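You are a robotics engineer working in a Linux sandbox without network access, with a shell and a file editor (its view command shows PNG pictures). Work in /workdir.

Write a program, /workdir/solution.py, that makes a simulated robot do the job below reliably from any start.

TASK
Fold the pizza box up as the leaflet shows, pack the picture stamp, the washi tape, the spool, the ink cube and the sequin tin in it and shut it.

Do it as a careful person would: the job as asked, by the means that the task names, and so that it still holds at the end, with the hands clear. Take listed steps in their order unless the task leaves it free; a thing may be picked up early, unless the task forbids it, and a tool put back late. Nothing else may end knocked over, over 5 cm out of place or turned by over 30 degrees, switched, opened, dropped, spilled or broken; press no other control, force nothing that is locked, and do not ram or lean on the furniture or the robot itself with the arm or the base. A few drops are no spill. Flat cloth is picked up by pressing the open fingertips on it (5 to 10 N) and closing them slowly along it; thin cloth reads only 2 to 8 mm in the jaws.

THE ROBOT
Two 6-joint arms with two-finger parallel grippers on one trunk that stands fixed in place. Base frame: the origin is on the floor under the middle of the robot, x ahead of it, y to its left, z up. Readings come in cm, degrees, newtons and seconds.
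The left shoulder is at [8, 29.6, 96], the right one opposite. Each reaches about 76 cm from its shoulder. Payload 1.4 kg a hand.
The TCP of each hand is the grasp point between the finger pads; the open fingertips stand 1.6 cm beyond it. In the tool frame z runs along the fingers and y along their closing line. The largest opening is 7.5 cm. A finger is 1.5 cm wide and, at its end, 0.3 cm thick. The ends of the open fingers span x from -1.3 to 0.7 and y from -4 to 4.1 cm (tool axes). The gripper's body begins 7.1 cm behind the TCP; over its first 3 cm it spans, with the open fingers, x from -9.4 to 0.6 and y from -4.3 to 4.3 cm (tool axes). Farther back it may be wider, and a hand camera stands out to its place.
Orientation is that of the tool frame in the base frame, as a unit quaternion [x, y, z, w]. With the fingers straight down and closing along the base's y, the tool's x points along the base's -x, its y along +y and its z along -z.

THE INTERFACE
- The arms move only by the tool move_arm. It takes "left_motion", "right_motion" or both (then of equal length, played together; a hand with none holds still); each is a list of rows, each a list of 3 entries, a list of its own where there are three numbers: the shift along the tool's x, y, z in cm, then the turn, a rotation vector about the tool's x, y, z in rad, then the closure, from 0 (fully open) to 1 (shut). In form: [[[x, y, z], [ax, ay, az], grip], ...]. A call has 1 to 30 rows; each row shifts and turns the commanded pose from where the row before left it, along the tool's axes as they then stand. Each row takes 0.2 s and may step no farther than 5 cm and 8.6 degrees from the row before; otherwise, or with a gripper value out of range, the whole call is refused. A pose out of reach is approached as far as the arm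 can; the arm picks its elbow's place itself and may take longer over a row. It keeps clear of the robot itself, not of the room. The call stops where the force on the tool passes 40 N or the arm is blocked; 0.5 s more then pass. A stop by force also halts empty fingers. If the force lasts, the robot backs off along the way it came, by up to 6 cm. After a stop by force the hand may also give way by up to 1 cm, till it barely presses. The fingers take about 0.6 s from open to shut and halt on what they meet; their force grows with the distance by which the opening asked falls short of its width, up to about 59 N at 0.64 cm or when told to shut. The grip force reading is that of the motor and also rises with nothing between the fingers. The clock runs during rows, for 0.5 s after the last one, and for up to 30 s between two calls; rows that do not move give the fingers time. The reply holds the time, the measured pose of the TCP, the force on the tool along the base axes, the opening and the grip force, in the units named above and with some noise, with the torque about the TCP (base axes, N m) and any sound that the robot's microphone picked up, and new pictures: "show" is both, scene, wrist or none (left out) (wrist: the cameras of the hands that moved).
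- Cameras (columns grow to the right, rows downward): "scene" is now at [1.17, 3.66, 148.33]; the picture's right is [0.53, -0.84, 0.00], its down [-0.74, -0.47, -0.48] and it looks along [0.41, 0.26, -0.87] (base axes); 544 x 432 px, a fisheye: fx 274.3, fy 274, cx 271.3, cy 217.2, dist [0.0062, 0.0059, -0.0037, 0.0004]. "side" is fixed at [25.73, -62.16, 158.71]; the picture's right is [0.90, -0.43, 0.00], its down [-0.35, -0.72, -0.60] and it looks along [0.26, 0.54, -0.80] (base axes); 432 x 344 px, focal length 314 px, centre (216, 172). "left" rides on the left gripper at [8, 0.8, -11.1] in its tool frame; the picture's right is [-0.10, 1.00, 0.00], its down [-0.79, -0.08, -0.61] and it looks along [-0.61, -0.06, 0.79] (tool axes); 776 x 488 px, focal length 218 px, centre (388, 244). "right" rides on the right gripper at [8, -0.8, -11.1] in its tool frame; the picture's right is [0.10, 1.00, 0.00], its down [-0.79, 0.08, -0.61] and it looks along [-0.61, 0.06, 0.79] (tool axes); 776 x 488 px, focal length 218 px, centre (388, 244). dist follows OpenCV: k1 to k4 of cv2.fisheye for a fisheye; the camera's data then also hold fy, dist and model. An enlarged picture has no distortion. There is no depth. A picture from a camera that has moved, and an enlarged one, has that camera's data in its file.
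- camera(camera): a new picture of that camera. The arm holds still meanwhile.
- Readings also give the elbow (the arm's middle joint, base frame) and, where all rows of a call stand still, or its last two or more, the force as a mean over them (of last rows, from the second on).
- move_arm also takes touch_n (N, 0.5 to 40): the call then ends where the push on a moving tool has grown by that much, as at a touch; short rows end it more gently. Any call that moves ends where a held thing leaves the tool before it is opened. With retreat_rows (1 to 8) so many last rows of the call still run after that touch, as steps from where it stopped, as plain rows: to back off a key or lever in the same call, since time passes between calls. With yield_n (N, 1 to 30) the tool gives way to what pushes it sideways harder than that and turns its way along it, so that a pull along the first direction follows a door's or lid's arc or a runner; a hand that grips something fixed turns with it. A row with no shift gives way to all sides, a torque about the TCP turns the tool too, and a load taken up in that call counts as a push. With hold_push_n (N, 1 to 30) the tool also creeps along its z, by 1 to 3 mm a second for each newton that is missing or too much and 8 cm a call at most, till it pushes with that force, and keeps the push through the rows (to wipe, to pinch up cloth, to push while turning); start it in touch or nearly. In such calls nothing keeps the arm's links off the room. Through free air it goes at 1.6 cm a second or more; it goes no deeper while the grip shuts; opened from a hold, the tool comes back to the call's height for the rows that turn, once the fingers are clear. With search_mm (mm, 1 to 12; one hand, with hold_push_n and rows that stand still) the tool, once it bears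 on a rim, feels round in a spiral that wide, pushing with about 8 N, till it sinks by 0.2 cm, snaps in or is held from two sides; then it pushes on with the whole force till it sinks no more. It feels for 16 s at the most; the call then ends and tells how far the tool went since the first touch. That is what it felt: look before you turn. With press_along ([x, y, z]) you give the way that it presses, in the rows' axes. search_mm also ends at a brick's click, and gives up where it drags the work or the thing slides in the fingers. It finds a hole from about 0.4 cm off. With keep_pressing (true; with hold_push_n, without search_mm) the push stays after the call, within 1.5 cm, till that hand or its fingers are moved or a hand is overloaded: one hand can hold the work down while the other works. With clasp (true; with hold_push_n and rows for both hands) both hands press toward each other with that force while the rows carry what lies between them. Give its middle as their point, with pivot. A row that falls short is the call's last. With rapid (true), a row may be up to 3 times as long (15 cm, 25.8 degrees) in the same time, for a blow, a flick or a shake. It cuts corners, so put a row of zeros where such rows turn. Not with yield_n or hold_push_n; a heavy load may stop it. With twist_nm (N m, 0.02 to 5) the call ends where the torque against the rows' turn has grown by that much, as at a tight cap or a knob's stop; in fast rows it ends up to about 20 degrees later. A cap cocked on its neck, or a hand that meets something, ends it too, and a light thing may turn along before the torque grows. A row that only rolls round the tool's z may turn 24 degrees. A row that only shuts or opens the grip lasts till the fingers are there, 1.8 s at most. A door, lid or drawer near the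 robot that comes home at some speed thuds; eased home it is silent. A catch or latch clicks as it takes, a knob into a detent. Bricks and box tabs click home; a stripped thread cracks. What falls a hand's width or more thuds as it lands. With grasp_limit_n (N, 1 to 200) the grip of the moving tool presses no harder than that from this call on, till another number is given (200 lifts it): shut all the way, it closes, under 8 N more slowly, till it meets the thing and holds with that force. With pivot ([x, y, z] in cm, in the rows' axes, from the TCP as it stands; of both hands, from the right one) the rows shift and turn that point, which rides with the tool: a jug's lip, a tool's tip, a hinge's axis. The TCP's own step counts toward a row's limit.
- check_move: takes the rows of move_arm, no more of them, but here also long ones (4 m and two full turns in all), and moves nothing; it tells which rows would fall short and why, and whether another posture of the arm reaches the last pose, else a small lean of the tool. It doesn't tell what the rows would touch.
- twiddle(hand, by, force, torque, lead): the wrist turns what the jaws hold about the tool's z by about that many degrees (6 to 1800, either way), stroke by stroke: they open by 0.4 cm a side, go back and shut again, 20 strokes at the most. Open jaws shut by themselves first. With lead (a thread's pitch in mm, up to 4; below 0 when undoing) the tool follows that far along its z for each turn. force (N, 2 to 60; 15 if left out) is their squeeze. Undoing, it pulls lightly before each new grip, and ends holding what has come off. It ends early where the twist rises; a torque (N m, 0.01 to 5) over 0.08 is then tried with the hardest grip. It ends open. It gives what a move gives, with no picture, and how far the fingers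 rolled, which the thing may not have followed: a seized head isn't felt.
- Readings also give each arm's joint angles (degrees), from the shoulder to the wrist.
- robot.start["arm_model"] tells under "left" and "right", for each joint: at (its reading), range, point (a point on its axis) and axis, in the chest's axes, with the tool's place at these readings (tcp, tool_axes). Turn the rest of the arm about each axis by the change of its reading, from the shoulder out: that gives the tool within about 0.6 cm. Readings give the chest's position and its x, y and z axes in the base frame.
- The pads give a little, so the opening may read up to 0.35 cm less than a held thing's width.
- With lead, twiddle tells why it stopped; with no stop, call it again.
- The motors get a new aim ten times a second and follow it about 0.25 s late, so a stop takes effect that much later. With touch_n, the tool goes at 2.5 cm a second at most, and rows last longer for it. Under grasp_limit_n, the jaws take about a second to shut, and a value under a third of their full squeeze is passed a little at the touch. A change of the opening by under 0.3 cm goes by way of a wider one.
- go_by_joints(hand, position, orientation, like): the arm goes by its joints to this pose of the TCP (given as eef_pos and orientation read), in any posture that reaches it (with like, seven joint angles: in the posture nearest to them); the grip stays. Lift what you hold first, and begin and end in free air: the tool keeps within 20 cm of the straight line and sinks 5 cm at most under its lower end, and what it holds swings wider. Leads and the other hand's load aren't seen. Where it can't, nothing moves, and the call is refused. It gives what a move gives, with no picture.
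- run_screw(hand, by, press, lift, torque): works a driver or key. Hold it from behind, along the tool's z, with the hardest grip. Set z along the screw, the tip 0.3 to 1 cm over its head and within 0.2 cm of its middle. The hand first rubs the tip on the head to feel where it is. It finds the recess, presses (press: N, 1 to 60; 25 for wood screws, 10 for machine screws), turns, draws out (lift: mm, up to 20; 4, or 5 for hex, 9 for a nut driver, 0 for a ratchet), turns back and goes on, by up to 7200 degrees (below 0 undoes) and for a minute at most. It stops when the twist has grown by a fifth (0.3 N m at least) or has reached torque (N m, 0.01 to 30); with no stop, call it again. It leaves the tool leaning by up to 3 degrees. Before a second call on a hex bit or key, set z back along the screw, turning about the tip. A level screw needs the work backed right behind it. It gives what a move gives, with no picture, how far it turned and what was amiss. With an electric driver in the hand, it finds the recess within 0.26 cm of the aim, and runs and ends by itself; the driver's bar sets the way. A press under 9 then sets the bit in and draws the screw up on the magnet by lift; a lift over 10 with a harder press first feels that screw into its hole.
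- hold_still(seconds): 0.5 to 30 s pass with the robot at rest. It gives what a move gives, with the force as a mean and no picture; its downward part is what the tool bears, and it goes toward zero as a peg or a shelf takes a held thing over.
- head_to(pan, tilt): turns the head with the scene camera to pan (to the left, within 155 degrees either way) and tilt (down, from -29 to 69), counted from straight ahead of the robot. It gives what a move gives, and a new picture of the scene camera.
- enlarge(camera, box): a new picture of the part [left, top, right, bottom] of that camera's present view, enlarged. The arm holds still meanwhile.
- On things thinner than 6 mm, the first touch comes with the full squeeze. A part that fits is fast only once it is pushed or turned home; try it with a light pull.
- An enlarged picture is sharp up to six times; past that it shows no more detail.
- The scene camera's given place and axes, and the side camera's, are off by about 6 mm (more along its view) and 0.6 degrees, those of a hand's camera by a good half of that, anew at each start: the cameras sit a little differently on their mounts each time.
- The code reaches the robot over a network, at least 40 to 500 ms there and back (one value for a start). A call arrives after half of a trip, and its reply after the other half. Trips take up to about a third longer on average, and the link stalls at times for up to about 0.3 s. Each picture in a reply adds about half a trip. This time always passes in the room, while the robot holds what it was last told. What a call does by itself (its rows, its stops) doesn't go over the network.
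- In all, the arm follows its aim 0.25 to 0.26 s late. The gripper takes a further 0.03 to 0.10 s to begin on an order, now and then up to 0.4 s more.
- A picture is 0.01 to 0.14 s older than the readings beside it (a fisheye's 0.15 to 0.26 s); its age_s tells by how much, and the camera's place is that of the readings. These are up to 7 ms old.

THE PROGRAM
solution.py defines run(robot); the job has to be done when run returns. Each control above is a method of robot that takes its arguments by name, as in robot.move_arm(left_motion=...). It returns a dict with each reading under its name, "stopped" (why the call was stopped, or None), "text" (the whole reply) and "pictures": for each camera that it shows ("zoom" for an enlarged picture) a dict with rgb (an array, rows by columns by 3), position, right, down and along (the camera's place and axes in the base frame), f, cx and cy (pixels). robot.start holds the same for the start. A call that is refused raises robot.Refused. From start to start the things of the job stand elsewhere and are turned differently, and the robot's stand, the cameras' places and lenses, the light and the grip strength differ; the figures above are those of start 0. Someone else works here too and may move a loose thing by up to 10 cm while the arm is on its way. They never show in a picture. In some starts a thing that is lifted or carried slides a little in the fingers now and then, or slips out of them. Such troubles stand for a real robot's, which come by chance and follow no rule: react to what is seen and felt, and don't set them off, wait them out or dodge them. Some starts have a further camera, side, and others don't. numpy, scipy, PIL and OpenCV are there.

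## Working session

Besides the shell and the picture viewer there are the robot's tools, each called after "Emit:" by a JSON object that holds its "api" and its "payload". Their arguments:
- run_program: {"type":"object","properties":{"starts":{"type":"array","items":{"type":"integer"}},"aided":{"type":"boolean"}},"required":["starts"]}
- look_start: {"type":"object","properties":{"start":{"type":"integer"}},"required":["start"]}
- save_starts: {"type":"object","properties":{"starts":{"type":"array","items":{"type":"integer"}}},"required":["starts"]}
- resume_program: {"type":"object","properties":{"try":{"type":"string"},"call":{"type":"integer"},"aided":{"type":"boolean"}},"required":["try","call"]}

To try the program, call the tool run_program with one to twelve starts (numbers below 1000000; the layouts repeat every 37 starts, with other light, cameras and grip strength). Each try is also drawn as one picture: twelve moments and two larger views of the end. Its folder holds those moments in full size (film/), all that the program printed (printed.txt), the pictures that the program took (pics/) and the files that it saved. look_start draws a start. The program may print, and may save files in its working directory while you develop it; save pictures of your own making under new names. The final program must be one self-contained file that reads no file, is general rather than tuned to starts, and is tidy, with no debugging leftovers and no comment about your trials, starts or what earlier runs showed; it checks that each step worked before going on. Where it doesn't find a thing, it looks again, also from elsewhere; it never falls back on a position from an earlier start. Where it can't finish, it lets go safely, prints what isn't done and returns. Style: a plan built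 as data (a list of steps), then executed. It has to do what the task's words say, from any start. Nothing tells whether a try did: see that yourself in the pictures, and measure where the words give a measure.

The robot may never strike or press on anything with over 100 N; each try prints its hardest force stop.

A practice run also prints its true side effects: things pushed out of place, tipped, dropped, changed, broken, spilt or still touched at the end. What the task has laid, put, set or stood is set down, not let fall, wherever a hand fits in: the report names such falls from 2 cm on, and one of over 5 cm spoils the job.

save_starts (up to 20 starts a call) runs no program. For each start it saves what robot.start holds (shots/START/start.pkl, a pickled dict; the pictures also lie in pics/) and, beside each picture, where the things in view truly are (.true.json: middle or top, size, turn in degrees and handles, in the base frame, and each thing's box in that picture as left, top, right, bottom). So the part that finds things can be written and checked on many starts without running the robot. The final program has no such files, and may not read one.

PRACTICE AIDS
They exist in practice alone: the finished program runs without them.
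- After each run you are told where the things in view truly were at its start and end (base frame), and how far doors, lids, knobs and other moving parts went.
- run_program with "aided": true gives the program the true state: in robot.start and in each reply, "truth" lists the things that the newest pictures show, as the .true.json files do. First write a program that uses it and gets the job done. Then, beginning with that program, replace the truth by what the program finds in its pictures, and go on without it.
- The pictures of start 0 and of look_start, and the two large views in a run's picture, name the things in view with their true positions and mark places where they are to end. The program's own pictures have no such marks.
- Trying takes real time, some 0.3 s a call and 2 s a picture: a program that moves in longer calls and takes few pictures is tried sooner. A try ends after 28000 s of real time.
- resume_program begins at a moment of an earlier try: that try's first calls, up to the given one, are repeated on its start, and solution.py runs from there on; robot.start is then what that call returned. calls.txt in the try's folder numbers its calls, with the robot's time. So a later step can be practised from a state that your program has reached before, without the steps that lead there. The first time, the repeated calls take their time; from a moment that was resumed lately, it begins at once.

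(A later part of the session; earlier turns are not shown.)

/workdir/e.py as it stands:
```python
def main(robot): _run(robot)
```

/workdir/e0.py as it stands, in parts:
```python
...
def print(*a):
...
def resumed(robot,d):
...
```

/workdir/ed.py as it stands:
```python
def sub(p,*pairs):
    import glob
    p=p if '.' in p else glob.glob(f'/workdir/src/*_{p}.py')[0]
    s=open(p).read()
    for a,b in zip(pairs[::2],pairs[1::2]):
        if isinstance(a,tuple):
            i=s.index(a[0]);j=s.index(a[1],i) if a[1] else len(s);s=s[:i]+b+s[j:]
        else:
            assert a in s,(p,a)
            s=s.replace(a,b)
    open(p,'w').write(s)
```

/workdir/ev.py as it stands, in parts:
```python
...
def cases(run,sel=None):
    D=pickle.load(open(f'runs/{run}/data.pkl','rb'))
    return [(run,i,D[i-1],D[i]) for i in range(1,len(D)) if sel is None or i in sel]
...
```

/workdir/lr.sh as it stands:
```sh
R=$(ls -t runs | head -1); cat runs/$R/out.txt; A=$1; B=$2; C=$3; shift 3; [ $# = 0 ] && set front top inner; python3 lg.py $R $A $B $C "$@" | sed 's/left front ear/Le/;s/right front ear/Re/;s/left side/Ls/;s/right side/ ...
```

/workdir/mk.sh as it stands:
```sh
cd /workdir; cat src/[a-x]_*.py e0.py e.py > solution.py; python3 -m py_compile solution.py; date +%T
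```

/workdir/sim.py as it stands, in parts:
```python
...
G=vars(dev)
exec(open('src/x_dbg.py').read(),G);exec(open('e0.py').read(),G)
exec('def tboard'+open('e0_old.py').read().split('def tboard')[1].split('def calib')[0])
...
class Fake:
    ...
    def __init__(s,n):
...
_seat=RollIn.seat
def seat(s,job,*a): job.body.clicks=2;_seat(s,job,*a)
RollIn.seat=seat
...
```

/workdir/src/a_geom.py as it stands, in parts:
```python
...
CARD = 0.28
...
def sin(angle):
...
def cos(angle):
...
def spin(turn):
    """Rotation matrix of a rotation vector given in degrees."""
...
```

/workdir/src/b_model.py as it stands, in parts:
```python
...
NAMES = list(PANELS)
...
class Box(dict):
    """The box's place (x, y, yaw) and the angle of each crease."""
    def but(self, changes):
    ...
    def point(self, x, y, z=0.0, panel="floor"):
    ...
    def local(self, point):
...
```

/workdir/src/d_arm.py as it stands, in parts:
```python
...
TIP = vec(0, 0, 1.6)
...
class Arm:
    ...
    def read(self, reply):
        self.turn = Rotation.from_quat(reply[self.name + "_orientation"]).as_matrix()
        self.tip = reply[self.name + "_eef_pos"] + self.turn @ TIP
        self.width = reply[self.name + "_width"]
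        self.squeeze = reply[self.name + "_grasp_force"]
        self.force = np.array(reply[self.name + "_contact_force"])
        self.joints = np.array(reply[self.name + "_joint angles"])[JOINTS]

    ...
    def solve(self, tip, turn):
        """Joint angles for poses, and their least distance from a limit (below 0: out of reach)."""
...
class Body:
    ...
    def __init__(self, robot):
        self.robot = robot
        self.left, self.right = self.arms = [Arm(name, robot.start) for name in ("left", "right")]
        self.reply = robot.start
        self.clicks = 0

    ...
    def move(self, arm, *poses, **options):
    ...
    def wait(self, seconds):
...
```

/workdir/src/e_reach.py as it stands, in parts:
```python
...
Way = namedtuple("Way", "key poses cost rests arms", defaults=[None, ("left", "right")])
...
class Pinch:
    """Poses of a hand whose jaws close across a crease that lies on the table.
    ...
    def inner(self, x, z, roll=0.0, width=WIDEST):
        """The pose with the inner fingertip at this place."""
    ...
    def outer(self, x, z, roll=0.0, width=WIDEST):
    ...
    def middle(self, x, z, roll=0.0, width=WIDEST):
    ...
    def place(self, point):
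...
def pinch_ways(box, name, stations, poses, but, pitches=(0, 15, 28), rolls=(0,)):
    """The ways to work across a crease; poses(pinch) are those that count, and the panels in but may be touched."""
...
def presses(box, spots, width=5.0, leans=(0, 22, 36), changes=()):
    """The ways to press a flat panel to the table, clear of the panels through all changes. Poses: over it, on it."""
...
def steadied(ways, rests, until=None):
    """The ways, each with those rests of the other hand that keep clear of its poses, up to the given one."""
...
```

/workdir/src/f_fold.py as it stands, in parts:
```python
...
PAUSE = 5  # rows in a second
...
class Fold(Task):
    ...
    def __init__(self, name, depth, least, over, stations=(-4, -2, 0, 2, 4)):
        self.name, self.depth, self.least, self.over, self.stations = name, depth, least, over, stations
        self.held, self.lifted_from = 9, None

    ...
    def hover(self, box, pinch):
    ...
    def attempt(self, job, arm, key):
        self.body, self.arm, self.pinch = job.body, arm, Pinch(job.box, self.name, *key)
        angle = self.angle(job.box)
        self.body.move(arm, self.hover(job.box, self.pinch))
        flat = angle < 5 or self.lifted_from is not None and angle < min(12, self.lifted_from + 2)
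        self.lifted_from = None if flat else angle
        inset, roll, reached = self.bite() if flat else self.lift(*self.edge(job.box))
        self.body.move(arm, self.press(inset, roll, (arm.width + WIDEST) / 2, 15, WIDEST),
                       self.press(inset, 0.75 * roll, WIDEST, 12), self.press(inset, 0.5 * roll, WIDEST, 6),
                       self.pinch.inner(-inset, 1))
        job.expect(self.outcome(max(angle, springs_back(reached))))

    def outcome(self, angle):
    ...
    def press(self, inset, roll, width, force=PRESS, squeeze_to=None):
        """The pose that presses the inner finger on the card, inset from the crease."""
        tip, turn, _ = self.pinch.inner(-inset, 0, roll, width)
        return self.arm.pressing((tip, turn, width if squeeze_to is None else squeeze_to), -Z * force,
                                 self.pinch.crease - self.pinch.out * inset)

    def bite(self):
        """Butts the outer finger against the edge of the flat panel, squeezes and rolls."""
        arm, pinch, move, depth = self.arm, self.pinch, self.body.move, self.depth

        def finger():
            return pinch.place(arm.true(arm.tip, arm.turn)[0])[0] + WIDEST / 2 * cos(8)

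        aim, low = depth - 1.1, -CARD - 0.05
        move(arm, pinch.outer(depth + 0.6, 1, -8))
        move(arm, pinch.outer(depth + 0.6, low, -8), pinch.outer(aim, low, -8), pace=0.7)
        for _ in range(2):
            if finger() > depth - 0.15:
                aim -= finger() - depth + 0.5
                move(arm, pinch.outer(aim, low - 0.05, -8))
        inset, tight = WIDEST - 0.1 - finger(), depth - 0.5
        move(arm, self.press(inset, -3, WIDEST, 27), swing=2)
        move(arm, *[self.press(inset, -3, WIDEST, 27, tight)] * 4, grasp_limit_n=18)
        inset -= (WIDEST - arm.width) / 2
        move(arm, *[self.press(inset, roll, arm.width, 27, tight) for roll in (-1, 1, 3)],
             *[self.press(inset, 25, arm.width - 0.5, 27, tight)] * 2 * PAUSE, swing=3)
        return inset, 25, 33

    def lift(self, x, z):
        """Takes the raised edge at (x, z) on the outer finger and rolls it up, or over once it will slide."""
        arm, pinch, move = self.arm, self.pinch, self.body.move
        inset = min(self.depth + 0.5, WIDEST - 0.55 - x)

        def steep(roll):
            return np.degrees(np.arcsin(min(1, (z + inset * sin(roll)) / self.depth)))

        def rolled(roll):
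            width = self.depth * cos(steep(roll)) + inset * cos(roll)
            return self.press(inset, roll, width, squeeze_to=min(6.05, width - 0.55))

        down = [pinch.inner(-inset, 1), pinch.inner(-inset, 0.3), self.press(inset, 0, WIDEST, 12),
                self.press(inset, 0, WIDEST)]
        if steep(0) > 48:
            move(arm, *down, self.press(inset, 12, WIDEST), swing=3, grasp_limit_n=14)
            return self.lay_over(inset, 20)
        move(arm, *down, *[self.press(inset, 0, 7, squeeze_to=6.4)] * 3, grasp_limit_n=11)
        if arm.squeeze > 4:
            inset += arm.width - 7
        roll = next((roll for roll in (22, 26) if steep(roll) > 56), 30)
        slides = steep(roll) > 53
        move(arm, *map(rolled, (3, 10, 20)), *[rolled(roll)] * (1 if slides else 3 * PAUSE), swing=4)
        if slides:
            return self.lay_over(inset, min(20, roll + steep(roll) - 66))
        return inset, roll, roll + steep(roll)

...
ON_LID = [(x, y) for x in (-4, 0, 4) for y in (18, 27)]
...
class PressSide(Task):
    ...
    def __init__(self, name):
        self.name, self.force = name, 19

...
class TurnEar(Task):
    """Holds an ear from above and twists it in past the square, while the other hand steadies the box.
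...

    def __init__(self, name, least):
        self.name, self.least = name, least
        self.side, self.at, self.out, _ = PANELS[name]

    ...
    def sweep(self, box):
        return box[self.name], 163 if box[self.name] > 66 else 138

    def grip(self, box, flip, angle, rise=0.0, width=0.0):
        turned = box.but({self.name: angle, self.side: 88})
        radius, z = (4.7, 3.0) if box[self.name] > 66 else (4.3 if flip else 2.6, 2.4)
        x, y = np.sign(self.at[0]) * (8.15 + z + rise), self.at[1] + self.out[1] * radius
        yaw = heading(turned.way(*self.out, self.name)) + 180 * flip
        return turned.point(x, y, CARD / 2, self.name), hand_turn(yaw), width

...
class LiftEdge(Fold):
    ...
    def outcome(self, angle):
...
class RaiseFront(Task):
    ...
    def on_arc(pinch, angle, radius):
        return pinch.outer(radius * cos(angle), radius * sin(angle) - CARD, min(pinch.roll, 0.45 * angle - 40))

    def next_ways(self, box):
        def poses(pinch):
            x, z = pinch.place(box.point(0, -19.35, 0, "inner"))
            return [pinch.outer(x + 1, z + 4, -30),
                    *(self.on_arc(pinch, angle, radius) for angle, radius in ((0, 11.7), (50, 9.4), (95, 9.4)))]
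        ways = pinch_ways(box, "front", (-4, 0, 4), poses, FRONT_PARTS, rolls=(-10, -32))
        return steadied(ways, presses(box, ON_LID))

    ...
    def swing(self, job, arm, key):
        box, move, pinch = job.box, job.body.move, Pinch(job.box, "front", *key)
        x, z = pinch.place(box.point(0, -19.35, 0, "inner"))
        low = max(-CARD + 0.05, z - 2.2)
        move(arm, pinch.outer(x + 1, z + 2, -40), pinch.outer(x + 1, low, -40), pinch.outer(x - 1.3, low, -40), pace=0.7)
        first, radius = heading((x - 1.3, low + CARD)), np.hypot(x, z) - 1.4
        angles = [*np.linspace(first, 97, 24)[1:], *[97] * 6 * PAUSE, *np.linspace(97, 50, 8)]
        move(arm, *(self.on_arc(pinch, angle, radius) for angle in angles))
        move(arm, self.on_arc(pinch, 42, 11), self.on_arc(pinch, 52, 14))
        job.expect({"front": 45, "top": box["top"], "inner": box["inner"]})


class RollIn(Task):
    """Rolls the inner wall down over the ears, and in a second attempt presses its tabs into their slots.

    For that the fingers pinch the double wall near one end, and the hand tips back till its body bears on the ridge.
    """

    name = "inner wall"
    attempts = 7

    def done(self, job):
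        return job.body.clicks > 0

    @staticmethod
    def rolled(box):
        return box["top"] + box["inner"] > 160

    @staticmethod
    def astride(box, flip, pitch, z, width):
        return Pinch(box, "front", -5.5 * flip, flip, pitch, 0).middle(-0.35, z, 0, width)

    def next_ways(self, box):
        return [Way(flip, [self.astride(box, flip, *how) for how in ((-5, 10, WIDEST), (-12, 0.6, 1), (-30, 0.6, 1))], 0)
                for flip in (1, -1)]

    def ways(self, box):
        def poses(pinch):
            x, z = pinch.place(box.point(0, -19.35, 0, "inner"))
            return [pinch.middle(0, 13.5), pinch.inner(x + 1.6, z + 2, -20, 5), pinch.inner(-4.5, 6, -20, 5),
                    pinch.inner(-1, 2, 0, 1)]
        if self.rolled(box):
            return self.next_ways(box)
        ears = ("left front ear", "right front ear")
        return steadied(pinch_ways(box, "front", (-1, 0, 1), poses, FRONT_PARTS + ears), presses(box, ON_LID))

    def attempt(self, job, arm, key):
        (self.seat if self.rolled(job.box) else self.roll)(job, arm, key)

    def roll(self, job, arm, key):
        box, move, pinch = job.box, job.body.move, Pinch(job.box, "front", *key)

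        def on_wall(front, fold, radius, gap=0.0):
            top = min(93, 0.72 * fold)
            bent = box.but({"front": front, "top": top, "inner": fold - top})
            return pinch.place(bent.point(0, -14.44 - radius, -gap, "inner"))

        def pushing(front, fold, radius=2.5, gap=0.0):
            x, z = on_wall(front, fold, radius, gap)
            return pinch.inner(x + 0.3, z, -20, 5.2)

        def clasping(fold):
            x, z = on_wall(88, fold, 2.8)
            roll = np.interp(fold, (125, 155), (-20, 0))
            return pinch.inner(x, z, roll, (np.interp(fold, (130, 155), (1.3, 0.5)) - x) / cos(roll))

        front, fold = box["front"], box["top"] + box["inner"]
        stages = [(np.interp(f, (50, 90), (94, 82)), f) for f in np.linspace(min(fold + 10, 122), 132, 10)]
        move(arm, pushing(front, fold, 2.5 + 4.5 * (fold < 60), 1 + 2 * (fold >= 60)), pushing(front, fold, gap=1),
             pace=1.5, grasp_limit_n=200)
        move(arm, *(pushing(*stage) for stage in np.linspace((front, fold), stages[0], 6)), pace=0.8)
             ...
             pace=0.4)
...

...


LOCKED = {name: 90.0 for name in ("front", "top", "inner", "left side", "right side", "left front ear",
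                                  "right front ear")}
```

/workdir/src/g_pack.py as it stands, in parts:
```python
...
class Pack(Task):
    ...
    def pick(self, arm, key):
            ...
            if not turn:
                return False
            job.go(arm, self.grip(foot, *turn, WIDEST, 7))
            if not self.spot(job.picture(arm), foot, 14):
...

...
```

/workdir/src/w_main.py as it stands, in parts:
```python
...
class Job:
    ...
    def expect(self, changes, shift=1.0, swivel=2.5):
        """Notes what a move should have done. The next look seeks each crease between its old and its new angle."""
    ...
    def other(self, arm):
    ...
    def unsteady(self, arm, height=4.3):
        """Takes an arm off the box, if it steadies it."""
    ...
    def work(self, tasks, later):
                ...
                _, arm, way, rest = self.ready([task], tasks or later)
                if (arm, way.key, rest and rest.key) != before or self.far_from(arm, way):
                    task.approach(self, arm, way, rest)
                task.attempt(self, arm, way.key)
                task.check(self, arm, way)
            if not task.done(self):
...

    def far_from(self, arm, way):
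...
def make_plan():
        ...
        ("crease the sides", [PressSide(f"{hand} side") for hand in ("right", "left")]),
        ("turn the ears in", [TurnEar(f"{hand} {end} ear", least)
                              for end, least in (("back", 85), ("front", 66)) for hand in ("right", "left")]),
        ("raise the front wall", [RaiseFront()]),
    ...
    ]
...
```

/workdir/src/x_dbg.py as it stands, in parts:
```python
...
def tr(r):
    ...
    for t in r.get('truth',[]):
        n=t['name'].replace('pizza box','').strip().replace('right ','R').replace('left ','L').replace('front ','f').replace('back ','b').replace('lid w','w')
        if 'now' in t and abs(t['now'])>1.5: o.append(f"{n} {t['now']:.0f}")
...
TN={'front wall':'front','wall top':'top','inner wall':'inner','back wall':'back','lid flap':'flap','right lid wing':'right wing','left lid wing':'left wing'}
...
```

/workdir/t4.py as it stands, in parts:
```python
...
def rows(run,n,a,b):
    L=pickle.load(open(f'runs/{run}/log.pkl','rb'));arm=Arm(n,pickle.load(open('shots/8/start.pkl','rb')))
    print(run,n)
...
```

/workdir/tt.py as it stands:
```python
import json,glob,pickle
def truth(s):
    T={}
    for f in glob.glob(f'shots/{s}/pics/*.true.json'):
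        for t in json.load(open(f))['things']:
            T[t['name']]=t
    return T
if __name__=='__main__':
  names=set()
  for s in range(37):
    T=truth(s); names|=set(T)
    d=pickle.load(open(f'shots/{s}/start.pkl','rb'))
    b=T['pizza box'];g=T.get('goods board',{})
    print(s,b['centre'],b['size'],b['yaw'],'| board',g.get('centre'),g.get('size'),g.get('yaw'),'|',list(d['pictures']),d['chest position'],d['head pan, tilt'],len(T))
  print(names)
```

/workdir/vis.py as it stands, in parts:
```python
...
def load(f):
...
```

```bash
cd /workdir; for r in 054 068; do echo == $r; sed -n '/^def main/,$p' runs/${r}_start8/solution.py | cut -c1-200; python3 lg.py ${r}_start8 left 0 40 front top inner | sed 's/  */ /g;s/stopped.*//' | cut -d' ' -f7- | tail -16; done
```

```text
== 054
def main(robot):
    RollIn.attempts=3
    job=resume(robot,1,6,near=ROOMS[8])
0.1 -0.2] [ 4. -3. 0.] 4.98 0.2 front 0.1 top -0.1 inner -0.1 38.6 -10.9 
0.8] [-3. 2. 15.] 4.97 0.0 front -0.0 top -0.0 inner 0.1 38.6 -10.9 
0.8] [-1. 1. 14.] 4.97 0.1 front -0.1 top 0.0 inner 0.1 38.6 -10.9 
0.8] [-0. 1. 14.] 4.97 0.1 front -0.1 top 0.1 inner 0.1 38.4 -10.9 
0.8] [ 0. 0. 15.] 4.97 0.1 front -2.3 top 1.6 inner 0.2 38.4 -10.9 
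0.8] [ 0. 1. 13.] 4.97 0.1 front -0.9 top 0.7 inner 0.1 38.4 -10.9 
0.8] [-0. -1. 14.] 4.97 0.1 front -0.9 top 0.6 inner 0.1 38.4 -10.9 
0.8] [-0. 0. 14.] 4.97 0.1 front -0.9 top 0.6 inner 0.1 38.4 -10.9 
0.8] [ 0. -0. 15.] 4.97 0.2 front -0.8 top 0.6 inner 0.1 38.4 -10.9 
0.8] [ 1. -1. 13.] 4.97 0.0 front -0.9 top 0.6 inner 0.1 38.5 -10.9 
0.8] [ 0. -0. 14.] 4.97 0.0 front -0.0 top -0.0 inner 0.1 38.5 -10.9 
0.8] [ 1. 0. 13.] 4.97 0.0 front -0.0 top -0.0 inner 0.1 38.4 -10.9 
0.8] [ 1. -1. 15.] 4.97 0.0 front -0.0 top -0.0 inner 0.1 38.4 -10.9 
0.8] [ 1. -0. 15.] 4.97 0.0 front -0.0 top -0.0 inner 0.1 38.4 -10.9 
0.1 -0.2] [ 3. -3. -3.] 4.98 0.0 front -0.0 top -0.0 inner 0.1 38.4 -10.9 
-0.2] [2. 2. 0.] 7.46 0.1 front -0.0 top -0.0 inner 0.1 38.4 -10.9 
== 068
def main(robot):
    job=resume(robot,5,5,near=ROOMS[8],box={'left side':89,'right side':89,'left back ear':76,'right back ear':76,'front':90,'top':70,'inner':106})
    arm=job.body.left;move=job.body.move;b=job.box
    job.look(arm)
    def P(f,pitch,z,w,x=-.35): return Pinch(job.box,'front',-5.5*f,f,pitch,0).middle(x,z,0,w)
    opts=[(a.solve(*P(f,-27,.5,0)[:2])[1],a.name,f) for a in job.body.arms for f in (1,-1)];print(opts)
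    _,n,f=max(opts);arm=getattr(job.body,n);job.park(job.other(arm))
    job.go(arm,P(f,-5,10,7.5));job.look(arm)
    move(arm,P(f,-12,7,2.6),P(f,-12,.6,2.6),pace=1)
    move(arm,*[P(f,-12,.6,1.3)]*3)
    move(arm,*[P(f,-12,.6,0)]*5,grasp_limit_n=12)
    for p in (-16,-19,-22,-24,-26,-28,-30,-32):
        move(arm,*[P(f,p,.6,0)]*3)
        print(p,job.body.reply[n+'_moment'])
    shot(job,'scene','a',[b.point(x,-8,z) for x in (-9,9) for z in (0,12)])
    move(arm,P(f,-12,.6,0),*[P(f,-12,.6,2.4)]*3,P(f,-12,7,2.4),pace=1)
0.4 0. ] [3. 1. 1.] 7.51 0.0 front 0.0 top 0.0 inner 0.0 38.0 -9.7 
0.5 0. ] [ 2. 0. -0.] 7.51 0.0 front 89.6 top 70.1 inner 105.8 38.0 -9.7 
0.4 0. ] [1. 0. 1.] 7.51 0.1 front 89.6 top 70.1 inner 105.8 38.0 -9.7 
0.4 0. ] [2. 1. 0.] 7.51 0.0 front 89.6 top 70.1 inner 105.8 38.0 -9.7 
0.4 0. ] [1. 1. 1.] 7.51 0.0 front 90.0 top 69.9 inner 110.1 38.0 -9.8 
0.4 0. ] [ 1. 0. -0.] 7.51 0.1 front 90.0 top 70.3 inner 109.8 38.0 -9.8 
0.4 0. ] [2. 1. 1.] 7.51 0.0 front 90.0 top 70.5 inner 109.6 38.0 -9.8 
0.4 0. ] [2. 0. 1.] 7.51 0.1 front 89.9 top 72.5 inner 107.6 38.0 -9.8 
0.4 0. ] [2. 1. 1.] 7.51 0.0 front 89.6 top 80.2 inner 100.2 38.0 -9.8 
0.4 0. ] [1. 1. 0.] 7.51 0.2 front 89.6 top 80.5 inner 99.9 38.1 -9.9 
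0.4 0. ] [1. 2. 1.] 7.51 0.0 front 89.6 top 81.8 inner 98.6 38.1 -9.9 
0.4 0. ] [ 1. 0. -0.] 7.51 0.2 front 89.5 top 90.4 inner 90.1 38.2 -9.9 
0.4 0. ] [1. 1. 0.] 7.51 0.2 front 89.7 top 90.8 inner 89.8 38.3 -9.9 
0.4 0. ] [0. 0. 1.] 7.51 0.0 front 89.4 top 89.6 inner 89.6 38.0 -9.9 
```

```bash
cd /workdir && cat > lb.py <<'EOF'
from dev import *
import sys
exec(open('src/x_dbg.py').read())
run=sys.argv[1] if sys.argv[1]!='-' else sorted(glob.glob('runs/*'))[-1][5:]
L=pickle.load(open(f'runs/{run}/log.pkl','rb'));D=pickle.load(open(f'runs/{run}/data.pkl','rb'));n=sys.argv[2]
def f(v,k=1): return ','.join(f'{x:.{k}f}' for x in v)
for i,(r,c) in list(enumerate(L))[int(sys.argv[3]):int(sys.argv[4])]:
    d=([d for d in D if d['call']<=i and d['arm']==n] or D[:1])[-1];B=Box(d['box']);e=d['error']
    K={TN.get(k,k):t.get('now',t['centre']) for t in r.get('truth',[]) for k in [t['name'].replace('pizza box','').strip()] if 'centre' in t}
    T=Rotation.from_quat(r[n+'_orientation']).as_matrix();t=r[n+'_eef_pos']+T@TIP;R=spin(-Z*B['yaw'])
    print(i,f(B.local(t+e[:3])),'d',f(R@(t-c[n][0])),'F',f(R@r[n+'_contact_force'],0),f"w{r[n+'_width']:.1f}/{r[n+'_grasp_force']:.0f}",f([K.get(k,np.nan) for k in sys.argv[5:]],0),f(K.get('',[0,0])[:2]),'!'*bool(r['stopped']))
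EOF
python3 lb.py 080_start14 left 197 205 front top inner "right front ear" "left front ear" "right side" "left side"; sed -n '/done: turn/,$p' runs/080_start27/out.txt | cut -c1-120 | sed 's/stopped in row//;s/: the force.*/ F/' | head -9; sed -n '/done: turn/,$p' runs/080_start20/out.txt | cut -c1-100 | sed 's/stopped in row//;s/: the force.*/ F/' | head -12
```

```text
197 1.2,-18.1,4.5 d 0.2,-0.2,-0.1 F 4,-4,4 w5.2/0 44,4,8,79,79,nan,nan 40.9,-9.0 
198 1.3,-10.5,7.2 d 0.3,-0.7,-0.1 F 4,-7,3 w5.2/0 91,9,12,91,91,nan,nan 40.9,-9.0 
199 1.8,-7.7,5.4 d 0.8,-0.4,4.8 F -4,-0,15 w3.0/0 92,47,44,101,101,nan,nan 40.6,-9.1 !
200 2.5,-7.9,5.1 d 1.5,-0.6,4.6 F -2,-1,8 w2.9/0 89,44,66,93,93,nan,nan 40.1,-9.1 !
201 3.0,-7.6,3.9 d 2.0,0.0,3.5 F 1,-5,7 w2.4/7 90,38,96,92,92,84,nan 39.6,-9.1 !
202 3.1,-7.9,2.1 d 2.1,-0.1,1.6 F 1,-2,27 w2.2/15 90,46,110,91,91,86,nan 39.6,-9.1 
203 2.9,-8.2,1.2 d 1.9,-0.2,0.7 F -5,6,0 w1.6/2 90,52,118,90,90,88,nan 39.3,-9.0 !
204 1.1,-8.1,0.7 d 0.1,-0.1,0.2 F 5,-5,2 w1.6/1 90,51,119,90,90,88,nan 40.5,-9.0 
done: turn the ears in
 L35 c220/171 t482 r m0.9 y -43
  !! 174  12 (right hand): the held thing left the tool []
 L36 c228/178 t496 r m0.9 top 3 inner 5
 L37 c231/180 t504 l m1.0 x 39 y -43
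 L39 c242/189 t531 r m0.9 y -44 front 43 top 6 inner 10 Rside 86
done: raise the front wall
 L40 c244/190 t536 r m0.9 Lside 84
  !! 193  24 (right hand) F
done: turn the ears in
 L44 c269/210 t548 r m0.9 top 4
 L46 c277/216 t568 r m1.0 y -26
 L48 c288/225 t597 l m1.0 front 13 top 7 Rside 86 inner -0!=10
 L49 c290/226 t603 l m1.0 inner 1!=10
 L50 c297/232 t624 l m1.0 top 10 inner -3!=10 top 10!=3
 L51 c299/233 t630 l m1.0 inner -2!=10 top 11!=3
 L52 c306/239 t651 l m1.0 front 18 Lside 86 inner -3!=9 top 12!=3
 L53 c308/240 t657 l m1.0 Rfear 77 inner -2!=9 top 13!=3
 L54 c315/246 t678 l m1.0 top 15 inner -5 inner -5!=9 top 15!=3
 L55 c317/247 t684 l m1.0 inner -5!=9 top 16!=3
 L56 c324/253 t706 l m1.0 Rside 83 inner -4!=9 top 14!=3
```

```bash
cd /workdir && python3 lb.py 080_start20 left 219 226 front top inner "right front ear" "left front ear" "right side" "left side";python3 lb.py 080_start20 right 219 222 front;  python3 lb.py 080_start27 right 190 195 front top inner "right front ear" "left front ear" "right side" "left side"; grep "shift\|!!" runs/080_start20/out.txt | head -5 | cut -c1-110;  sed -n '1,/done: turn/p' runs/080_start27/out.txt | grep -v spot| sed 's/ c[0-9]*\// /;s/ t[0-9]* / /' | cut -c1-60 | tr '\n' ';'
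```

```text
219 -0.0,-15.5,2.6 d -0.0,-0.3,-0.0 F 4,-6,2 w7.5/0 1,2,9,75,79,nan,nan 37.2,-26.5 
220 0.1,-6.6,10.4 d 0.1,4.8,1.1 F 2,-11,3 w7.5/0 25,5,9,76,79,nan,nan 37.3,-27.2 
221 -0.0,-10.6,10.0 d -0.0,0.8,0.7 F -3,5,-2 w7.5/0 15,4,10,76,79,nan,nan 37.2,-26.9 
222 -0.1,-11.5,9.4 d -0.1,-0.1,0.1 F -4,7,-0 w7.5/0 14,4,10,76,79,nan,nan 37.2,-26.8 
223 -0.0,-14.0,13.2 d -0.0,0.1,-0.0 F 1,0,-2 w7.5/0 nan,3,10,76,nan,nan,nan 37.2,-26.5 
224 0.1,-13.4,14.4 d 0.1,0.0,0.2 F 3,-4,-1 w7.5/0 nan,3,10,76,nan,nan,nan 37.2,-26.5 
225 0.1,-16.6,9.3 d 0.1,0.1,0.2 F -2,3,1 w7.5/0 11,3,10,nan,nan,nan,nan 37.2,-26.5 
219 0.1,17.6,0.3 d 0.0,-0.0,0.0 F -2,1,16 w5.1/0 1 37.2,-26.5 
220 0.1,17.6,0.3 d 0.0,-0.0,-0.0 F -2,2,16 w5.1/0 25 37.3,-27.2 
221 0.1,17.6,0.3 d 0.0,0.0,0.0 F -0,1,16 w5.1/0 15 37.2,-26.9 
190 -0.1,-17.7,5.0 d -0.1,0.1,0.0 F -5,4,-0 w5.2/0 45,2,14,78,79,nan,nan 40.1,-43.2 
191 0.2,-10.2,7.2 d 0.2,-0.5,-0.1 F 4,-5,2 w5.2/0 91,8,20,91,91,nan,nan 40.1,-43.2 
192 0.1,-7.4,5.5 d 0.1,-0.1,4.8 F -3,1,17 w2.8/0 92,33,60,101,102,nan,nan 40.1,-43.2 !
193 0.2,-7.6,5.6 d 0.2,-0.3,5.0 F -1,-0,12 w3.2/0 92,31,64,101,101,nan,nan 40.1,-43.2 !
194 0.2,-7.3,5.6 d 0.2,0.3,4.9 F -0,0,10 w2.4/0 92,31,67,100,101,nan,nan 40.1,-43.2 !
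shift right ('press', 0, 0, 90, 0) [ 35. -14. 189.] [ 37. -11. 189.]
  !! 11 stopped in row 11 (right hand): the force on the tool passed []
  !! 16 stopped in row 3 (right hand): the force on the tool passed  []
  !! 56 stopped in row 8 (right hand): the force on the tool passed  []
  !! 62 stopped in row 8 (right hand): the force on the tool passed  []
 L0 3 r m0.9 x 39 y -29 yaw 352; L3 16 r m1.0 Rside 14; L4 21 r m0.9 Rside 23;  !! 24 stopped in row 8 (right hand): the force on the tool; L5 27 r m0.7 x 38 Rside 29;  !! 30 stopped in row 13 (right hand): the force on the too; L6 33 r m0.7 Rside 39; L7 41 r m0.8 x 37 Rside 68; L9 52 r m0.9 y -28 Lside 13; L11 58 r m1.0 Lside 24; L12 63 r m0.8 Lside 33; L13 68 r m0.9 Lside 46; L14 76 r m0.9 x 38 Lside 65;done: stand the sides up; L17 89 r m0.9 Rside 90 Rfear -14 Rbear -14; L19 99 r m0.9 Lside 84 Lbear -4; L20 107 r m1.0 Lside 91 Lfear -15 Lbear -15;done: crease the sides; L23 118 r m0.9 Lside 88 Lbear 76; L24 123 r m0.9 Lbear 91; L26 129 r m1.0 Rfear 74; L27 130 r m1.0 y -29; L28 135 r m0.9 Lfear 77;shift right ('right side', 0, 1, 0, 0) [ 38. -29. 350.] [ 38; L30 144 l m1.0 y -44; L32 152 r m0.9 y -45 Rbear 77; L33 157 r m0.9 Rbear 92;done: turn the ears in;
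```

```bash
cd /workdir && python3 lb.py 080_start27 right 9 33 "right side" | cut -d' ' -f1-8,10| paste - - ; python3 lb.py 080_start20 right 9 18 "right side" | cut -d' ' -f1-8,10| paste - -; python3 - <<'EOF'
from dev import *
for s in (8,14,20,27):
    D=pickle.load(open(f'runs/080_start{s}/data.pkl','rb'));print(s,D[2]['mounts']['right'],[round(float(d['error'][2]),2) for d in D if d['arm']=='right'][:14])
EOF
```

```text
9 9.7,0.1,0.4 d 1.2,0.1,-0.0 F 7,2,2 w7.5/0 -0 	10 9.3,0.1,0.4 d 1.5,0.1,-0.0 F 9,1,2 w7.5/0 -0 
11 9.3,-0.1,-0.3 d -0.5,-1.2,1.7 F -5,3,29 w7.4/0 -0 	12 9.5,-0.1,-0.3 d -0.3,-1.2,1.7 F 0,2,28 w6.7/15 0 
13 8.9,-0.1,1.0 d 3.9,-0.5,2.5 F -2,3,26 w4.7/0 14 	14 9.8,-0.1,1.3 d -0.0,-0.1,0.0 F -6,-2,1 w7.5/0 14 
15 10.2,-0.1,4.3 d 0.1,-0.1,0.0 F -3,-0,-1 w7.5/0 14 	16 10.1,-0.1,4.2 d -0.0,-0.1,-0.0 F -3,-1,-2 w7.5/0 14 
17 9.6,-0.1,-0.0 d -0.1,-1.0,1.4 F 1,1,26 w6.4/0 15 	18 8.4,-0.2,1.3 d 3.1,-0.4,2.5 F -6,2,29 w5.9/1 54 
19 9.9,-0.2,1.2 d -0.0,-0.2,-0.0 F -1,0,-1 w7.5/0 27 	20 9.7,-0.2,4.4 d 0.0,-0.2,-0.2 F 5,2,-0 w7.5/0 27 
21 9.8,-0.2,4.2 d -0.0,-0.2,-0.1 F -6,-1,1 w7.5/0 27 	22 9.0,-0.2,-0.1 d -0.4,-1.1,1.3 F 2,1,27 w6.7/11 27 
23 8.8,-0.4,2.0 d 3.7,-0.6,3.3 F -2,1,10 w5.7/2 49 !	24 9.1,-0.1,0.3 d -0.9,-0.1,-1.0 F -4,-1,-1 w7.5/0 31 
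25 8.6,-0.1,4.0 d -0.8,-0.1,-1.1 F 4,1,-2 w7.5/0 31 	26 9.3,0.1,5.0 d -0.1,0.1,-0.1 F -0,-0,-2 w7.5/0 31 
27 9.5,0.1,4.7 d -0.1,0.1,-0.1 F 5,1,-0 w7.5/0 31 	28 8.9,0.1,0.0 d -0.2,-0.7,1.4 F 1,0,24 w6.8/10 32 
29 8.4,-0.0,2.0 d 3.8,-0.2,3.3 F -1,1,9 w5.2/2 64 !	30 8.7,-0.0,0.5 d -1.0,-0.0,-0.8 F -5,-2,2 w7.5/0 39 
31 8.4,-0.3,4.6 d -0.7,-0.3,-0.9 F 4,1,-1 w7.5/0 39 	32 9.0,0.2,5.5 d -0.1,0.2,0.0 F 7,2,-2 w7.5/0 39 
9 -0.2,0.0,0.8 d -0.2,0.0,0.0 F 1,-0,2 w2.1/0 -0 	10 0.3,0.1,0.4 d 2.7,2.8,-0.3 F -2,1,6 w2.1/0 0 !
11 -2.5,-2.9,6.7 d -0.1,-0.2,-0.3 F 0,-0,-2 w2.1/0 0 	12 7.8,-1.2,3.9 d -0.0,-0.4,-0.4 F -4,-1,-2 w7.4/0 0 
13 10.1,1.9,3.8 d -0.2,-0.1,-0.4 F -3,-1,-0 w7.4/0 0 	14 9.9,1.7,1.5 d -0.3,-0.3,-0.3 F 1,1,2 w7.4/0 0 
15 10.0,1.7,0.7 d 1.5,-0.3,0.2 F -3,2,1 w7.4/0 0 !	16 9.8,1.9,0.2 d 2.2,-0.1,-0.2 F 6,-0,11 w7.5/2 0 
17 9.1,1.9,0.2 d 2.3,-0.1,-0.2 F 7,3,11 w7.5/2 0 	
8 [ 0.34 -0.07 -0.43] [0.12, 0.11, 0.02, 0.05, 0.06, 0.08, 0.11, -0.01, 0.02, -0.07, 0.04, 0.05, 0.06, -0.13]
14 [-0.01  0.16  0.23] [-0.07, -0.27, -0.31, -0.29, -0.25, -0.24, -0.1, -0.11, -0.13, -0.08, -0.12, -0.12, -0.09, -0.08]
20 [-0.35  0.13 -0.68] [0.04, -0.07, -0.07, -0.1, -0.06, -0.01, 0.06, 0.03, -0.0, 0.06, 0.07, 0.06, 0.01, -0.02]
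27 [-0.3   0.1  -0.49] [0.13, 0.08, 0.1, 0.1, 0.11, 0.11, 0.12, 0.05, 0.05, 0.07, 0.09, 0.12, 0.12, 0.13]
```

```bash
cd /workdir && python3 - <<'EOF'
from dev import *
L=pickle.load(open('runs/080_start20/log.pkl','rb'))
for i in (10,15,55,61): print(i,L[i][0]['stopped'][:230],L[i][0]['right_joint angles'])
L=pickle.load(open('runs/080_start27/log.pkl','rb'))
for i in (23,29): print(i,L[i][0]['stopped'][:230],L[i][0]['right_joint angles'])
print(L[5][0].keys())
EOF
grep '!!' runs/080_start20/out.txt | cut -c1-45 | tr '\n' ' '; python3 lb.py 080_start20 right 18 64 "right side" | awk '{split($6,f,","); if (f[3]>9 || $NF=="!") print $1,$2,$4,$6,$7,$8,$10}' | paste - -
```

```text
10 stopped in row 11 (right hand): the force on the tool passed its limit at 40 N (the readings are from after the stop); the commanded pose is now the measured one [23.7, 32.8, 0.0, 115.9, 38.3, 94.6, 104.2]
15 stopped in row 3 (right hand): the force on the tool passed its limit at 40 N (the readings are from after the stop); the commanded pose is now the measured one [23.7, 7.1, 0.0, 158.6, 5.0, 90.4, 104.1]
55 stopped in row 8 (right hand): the force on the tool passed its limit at 44 N (the readings are from after the stop); the commanded pose is now the measured one [18.3, 33.2, 0.0, 118.1, 9.3, 91.4, 98.4]
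61 stopped in row 8 (right hand): the force on the tool passed its limit at 48 N (the readings are from after the stop); the commanded pose is now the measured one [18.8, 29.3, 0.0, 127.5, -2.2, 91.9, 98.0]
23 stopped in row 8 (right hand): the force on the tool passed its limit at 43 N (the readings are from after the stop); the commanded pose is now the measured one [9.6, 31.1, 0.0, 126.4, -4.6, 100.7, -73.0]
29 stopped in row 13 (right hand): the force on the tool passed its limit at 40 N (the readings are from after the stop); the commanded pose is now the measured one [10.4, 29.0, 0.0, 131.9, -11.0, 100.4, -72.2]
dict_keys(['stopped', 'text', 'clock', 'left_eef_pos', 'left_orientation', 'left_contact_force', 'left_moment', 'left_width', 'left_grasp_force', 'left_joint angles', 'left_elbow', 'right_eef_pos', 'right_orientation', 'right_contact_force', 'right_moment', 'right_width', 'right_grasp_force', 'right_joint angles', 'right_elbow', "left joints allow a turn about the tool's z of", 'chest position', 'chest axes', 'head pan, tilt', 'truth'])
  !! 11 stopped in row 11 (right hand): the f   !! 16 stopped in row 3 (right hand): the fo   !! 56 stopped in row 8 (right hand): the fo   !! 62 stopped in row 8 (right hand): the fo   !! 68 stopped in row 8 (right hand): the fo   !! 74 stopped in row 8 (right hand): the fo   !! 80 stopped in row 8 (right hand): the fo   !! 86 stopped in row 8 (right hand): the fo   !! 92 stopped in row 7 (right hand): the fo   !! 96 stopped in row 3 (right hand): the fo 18 10.1,2.0,-0.2 -2.1,-1.7,0.9 -5,2,24 w7.4/0 0 	19 10.4,2.0,-0.2 -1.9,-1.7,0.8 3,2,25 w6.9/15 0 
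20 8.5,2.0,1.1 1.4,-1.1,1.3 -2,1,17 w4.6/0 11 	25 10.6,4.3,-0.0 -1.2,-1.0,0.5 5,4,32 w6.7/11 11 
26 9.6,4.2,1.7 2.4,-0.7,1.8 1,2,18 w5.7/3 45 	31 10.4,0.4,-0.0 -1.2,-1.1,0.6 5,5,36 w6.8/14 21 
32 9.1,0.4,1.6 2.2,-0.5,1.9 -1,-0,20 w5.5/4 61 	36 10.0,0.5,0.0 -1.2,-1.0,0.7 2,3,27 w6.5/4 31 
37 8.3,0.4,1.4 1.8,-0.4,1.8 -3,1,23 w4.8/0 83 	41 9.3,0.4,-0.0 -1.3,-1.1,0.7 2,1,29 w6.5/0 46 
42 7.5,0.3,1.1 1.3,-0.7,1.3 -0,1,26 w4.3/0 94 	43 7.6,0.4,1.0 1.5,-0.7,1.4 -2,1,24 w4.3/0 93 
44 6.6,0.6,0.7 3.3,-0.4,1.8 1,-0,16 w1.6/2 118 	45 6.6,0.6,0.7 3.3,-0.4,1.8 2,-1,15 w1.6/2 118 
53 -9.1,0.2,-0.5 0.5,-1.3,1.6 8,1,30 w7.5/0 68 	54 -9.3,0.1,-0.5 0.3,-1.3,1.6 0,3,30 w6.6/15 68 
55 -9.8,-0.2,1.5 -5.4,-2.0,3.4 0,3,17 w6.7/0 67 !	60 -9.4,0.2,-0.1 0.2,-1.1,1.4 -0,1,26 w6.8/13 67 
61 -9.7,-0.2,1.9 -4.5,-1.7,3.4 5,2,10 w6.7/0 67 !	
```

```bash
cd /workdir; python3 - <<'EOF'
from ed import sub
sub('fold',('class RollIn','LOCKED = '),'''class RollIn(Task):
    """Rolls the inner wall down over the ears: once to crease it, and again to press its tabs into their slots.

    For that the fingers pinch the double wall near one end, and the hand tips back till its body bears on the ridge.
    """

    name = "inner wall"
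    attempts = 8

    def done(self, job):
        return job.body.clicks > 0

    @staticmethod
    def fold(box):
        return box["top"] + box["inner"]

    @staticmethod
    def poses(box, pinch):
        x, z = pinch.place(box.point(0, -17.8, 0, "inner"))
        return [pinch.middle(0, 13), pinch.inner(x + 1.3, z + 2, -20, 5), pinch.inner(-4, 6, -20, 5), pinch.inner(-1, 1, 0, 1)]

    def next_ways(self, box):
        return [Way(key, [*self.poses(box, Pinch(box, "front", *key))[1:], self.astride(box, key, -30, 0)], 0)
                for key in ((-5.5, 1, 0, 0), (5.5, -1, 0, 0))]

    def ways(self, box):
        if self.fold(box) > 85:
            return [way._replace(poses=[Pinch(box, "front", *way.key).middle(0, 11), *way.poses])
                    for way in self.next_ways(box)]
        ways = pinch_ways(box, "front", (-3, 0, 3), lambda pinch: self.poses(box, pinch), NAMES)
        return steadied(ways, presses(box, ON_LID))

    def attempt(self, job, arm, key):
        box, body, pinch = job.box, job.body, Pinch(job.box, "front", *key)
        if self.fold(box) > 160:
            rolled = body.move(arm, pinch.middle(-0.4, 7, 0, 3), pinch.middle(-0.4, 0.3, 0, 3), pace=1)
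        else:
            rolled = self.roll(body, arm, box, pinch)
        if rolled and self.fold(box) > 85:
            self.seat(body, arm, box, key)
        elif rolled:
            body.wait(6)
        if rolled:
            body.move(arm, *[pinch.middle(-0.4, 0.4, 0, 2.4)] * 4, pinch.middle(-0.4, 8, 0, 3), pace=1.5, grasp_limit_n=200)
        else:
            body.move(arm, pinch.middle(0, 11, -20))
        job.expect(LOCKED)
        if not body.clicks:
            job.expect({"front": 52, "top": 40, "inner": 60})

    def roll(self, body, arm, box, pinch):
        """Leads the inner wall round with one finger, and clasps it against the front wall with the other."""
        def on_wall(front, fold, radius, gap=0.0):
            bent = box.but({"front": front, "top": 0.35 * fold, "inner": 0.65 * fold})
            return pinch.place(bent.point(0, -14.44 - radius, -gap, "inner"))

        def pushing(front, fold, radius=3.4, gap=0.0):
            x, z = on_wall(front, fold, radius, gap)
            return pinch.inner(x + 0.3, z, -20, 5.6)

        def clasping(fold):
            x, z = on_wall(88, fold, 3.6)
            roll = np.interp(fold, (125, 155), (-20, 0))
            return pinch.inner(x, z, roll, (np.interp(fold, (130, 155), (1.0, 0.4)) - x) / cos(roll))

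        front, fold = box["front"], self.fold(box)
        if fold < 60:
            clear, upright = pushing(front, fold, 7, 1), [(front, fold), (92, fold + 10)]
        else:
            clear, upright = pushing(front, fold, gap=3), [(front + 3, fold + 8), (84, min(fold + 14, 122))]
        stages = [(np.interp(f, (45, 80), (92, 84)), f) for f in np.linspace(upright[1][1], 132, 10)]
        body.move(arm, clear, pushing(front, fold, gap=1), pace=1.5, grasp_limit_n=200)
        body.move(arm, *(pushing(*stage) for stage in np.linspace(*upright, 6)), pace=0.6)
        return (body.move(arm, *(pushing(*stage) for stage in stages), pace=0.4)
                and body.move(arm, *map(clasping, (140, 150)), pinch.middle(-1.2, 0.3, 0, 3.0), pace=0.4)
                and all(body.move(arm, *[pinch.middle(CARD / 2 - width / 2, 0.25, 0, width)] * 3)
                        for width in (2.5, 2.0, 1.6, 1.2)))

    @staticmethod
    def astride(box, key, pitch, width):
        return Pinch(box, "front", *key[:2], pitch, 0).middle(-0.35, 0.5, 0, width)

    def seat(self, body, arm, box, key):
        body.move(arm, *[self.astride(box, key, -6, 0)] * PAUSE, self.astride(box, key, -18, 0), swing=3, grasp_limit_n=12)
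        for pitch in range(-21, -38, -2):
            if not body.move(arm, *[self.astride(box, key, pitch, 0)] * 3) or arm.force[2] > (26 if body.clicks else 33):
                break
        body.move(arm, self.astride(box, key, -10, 0), swing=4)


''',
'''        return pinch.outer(radius * cos(angle), radius * sin(angle) - CARD, min(pinch.roll, 0.45 * angle - 40))''',
'''        roll = np.interp(angle, (0, 30, 65, 92), (-40, -14, -8, pinch.roll))
        return pinch.outer(radius * cos(angle), radius * sin(angle) - CARD, roll, 3.5)''',
'((0, 11.7), (50, 9.4), (95, 9.4))','((0, 11.7), (65, 9.4), (95, 9.4))','rolls=(-10, -32)','rolls=(-8, -28)',
'''pinch.outer(x + 1, z + 2, -40), pinch.outer(x + 1, low, -40), pinch.outer(x - 1.3, low, -40), pace=0.7)''',
'''*(pinch.outer(*at, -40, 3.5) for at in ((x + 1, z + 2), (x + 1, low), (x - 1.3, low))), pace=0.7)''',
'''    def __init__(self, name, least):
        self.name, self.least = name, least
        self.side''','''    def __init__(self, name, least, over):
        self.name, self.least, self.over = name, least, over
        self.side''','163 if box[self.name] > 66 else 138','self.over if box[self.name] > 66 else 138','self.side: 88','self.side: 90',
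'self.name, self.force = name, 19','self.name, self.force = name, 20',
'self.held, self.lifted_from = 9, None','self.held, self.lifted_from, self.ease = 9, None, 0',
'''        self.body.move(arm, self.hover(job.box, self.pinch))
''','''        stops = self.body.stops
        self.body.move(arm, self.hover(job.box, self.pinch))
''','''        job.expect(self.outcome(''','''        self.ease = min(12, self.ease + 4 * (self.body.stops > stops))
        job.expect(self.outcome(''',
'''        """The pose that presses the inner finger on the card, inset from the crease."""
        tip, turn, _ = self.pinch.inner(-inset, 0, roll, width)
''','''        """The pose that presses the inner finger on the card, inset from the crease. A bent arm reads more force."""
        tip, turn, _ = self.pinch.inner(-inset, 0, roll, width)
        elbow = np.nan_to_num(self.arm.solve(tip, turn)[0][2])
        force *= 1 - (self.ease + np.interp(elbow, (100, 125), (0, 6))) / self.PRESS
''','''        move(arm, pinch.outer(depth + 0.6, 1, -8))
        move(arm, pinch.outer(depth + 0.6, low, -8), pinch.outer(aim, low, -8), pace=0.7)''','''        move(arm, pinch.outer(depth + 0.6, 1, -8))
        move(arm, *(pinch.outer(depth + 0.6, low + z, -8) for z in (0.6, 0.35, 0.15, 0)), pinch.outer(aim, low, -8), pace=0.7)''',
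'2 * PAUSE, swing=3)','2 * PAUSE, swing=2)','3 * PAUSE), swing=4)','3 * PAUSE), swing=2.5)')
sub('arm','self.clicks = 0','self.clicks = self.stops = 0','''                return False
        return True''','''                self.stops += 1
                return False
        return True''')
sub('main','''[TurnEar(f"{hand} {end} ear", least)
                              for end, least in (("back", 85), ("front", 66)) for hand in ("right", "left")]''',
'''[TurnEar(f"{hand} {end} ear", *angles)
                              for end, *angles in (("back", 85, 163), ("front", 82, 157)) for hand in ("right", "left")]''',
'''                task.attempt(self, arm, way.key)
''','''                stops = self.body.stops
                task.attempt(self, arm, way.key)
                if self.body.stops > stops:
                    self.unsteady(self.other(arm))
''','!= before or self.far_from(arm, way)','!= before or self.far_from(arm, way) or rest and not self.resting')
sub('sim.py','def seat(s,job,*a): job.body.clicks=2;_seat(s,job,*a)','def seat(s,body,*a): body.clicks=2;_seat(s,body,*a)')
EOF
cat > rs.py <<'EOF'
# python3 rs.py RUN LOOK 'code'  -> writes e.py resuming after that look
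import sys,pickle,numpy as np
d=pickle.load(open(f'runs/{sys.argv[1]}/data.pkl','rb'))[int(sys.argv[2])]
d['both'][d['arm']]=d['error']
def pl(v):
    if isinstance(v,dict): return {k:pl(x) for k,x in v.items()}
    if isinstance(v,tuple): return tuple(map(pl,v))
    if isinstance(v,(np.ndarray,np.generic)): return np.round(v,5).tolist()
    return v
S={k:pl(d[k]) for k in('box','room','clicks','goods','mounts','both','commands','resting','n')}
open('e.py','w').write(f'def main(robot):\n    job=resumed(robot,{S})\n    job.goods={{k:(np.array(v[0]),v[1]) for k,v in job.goods.items()}}\n'+''.join('    '+l+'\n' for l in sys.argv[3].split('\n')))
print('call',d['n'])
EOF
export OMP_NUM_THREADS=1; python3 sim.py 8 14 20 27 10 35 2>&1 | tail -8 | cut -c1-100; python3 rs.py 080_start8 39 'RollIn.attempts=2
steps(job,4)'; sh mk.sh; sed -n 235,237p runs/080_start8/calls.txt
```

```text
14 cpu 22 clock 951 bad 3 ||lc||||||||
8 cpu 22 clock 955 bad 1 ||lc||||||||
20 cpu 22 clock 1021 bad 0 ||||rc||||||
27 cpu 23 clock 951 bad 0 ||||||rc||||
10 cpu 20 clock 1050 bad 0 rc||rc||rc||rc||rc||
35 cpu 21 clock 1015 bad 1 rc||rc||rc||||||
call 236
21:21:07
235 547.6 s move_arm
236 547.7 s camera
237 558.9 s move_arm
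```

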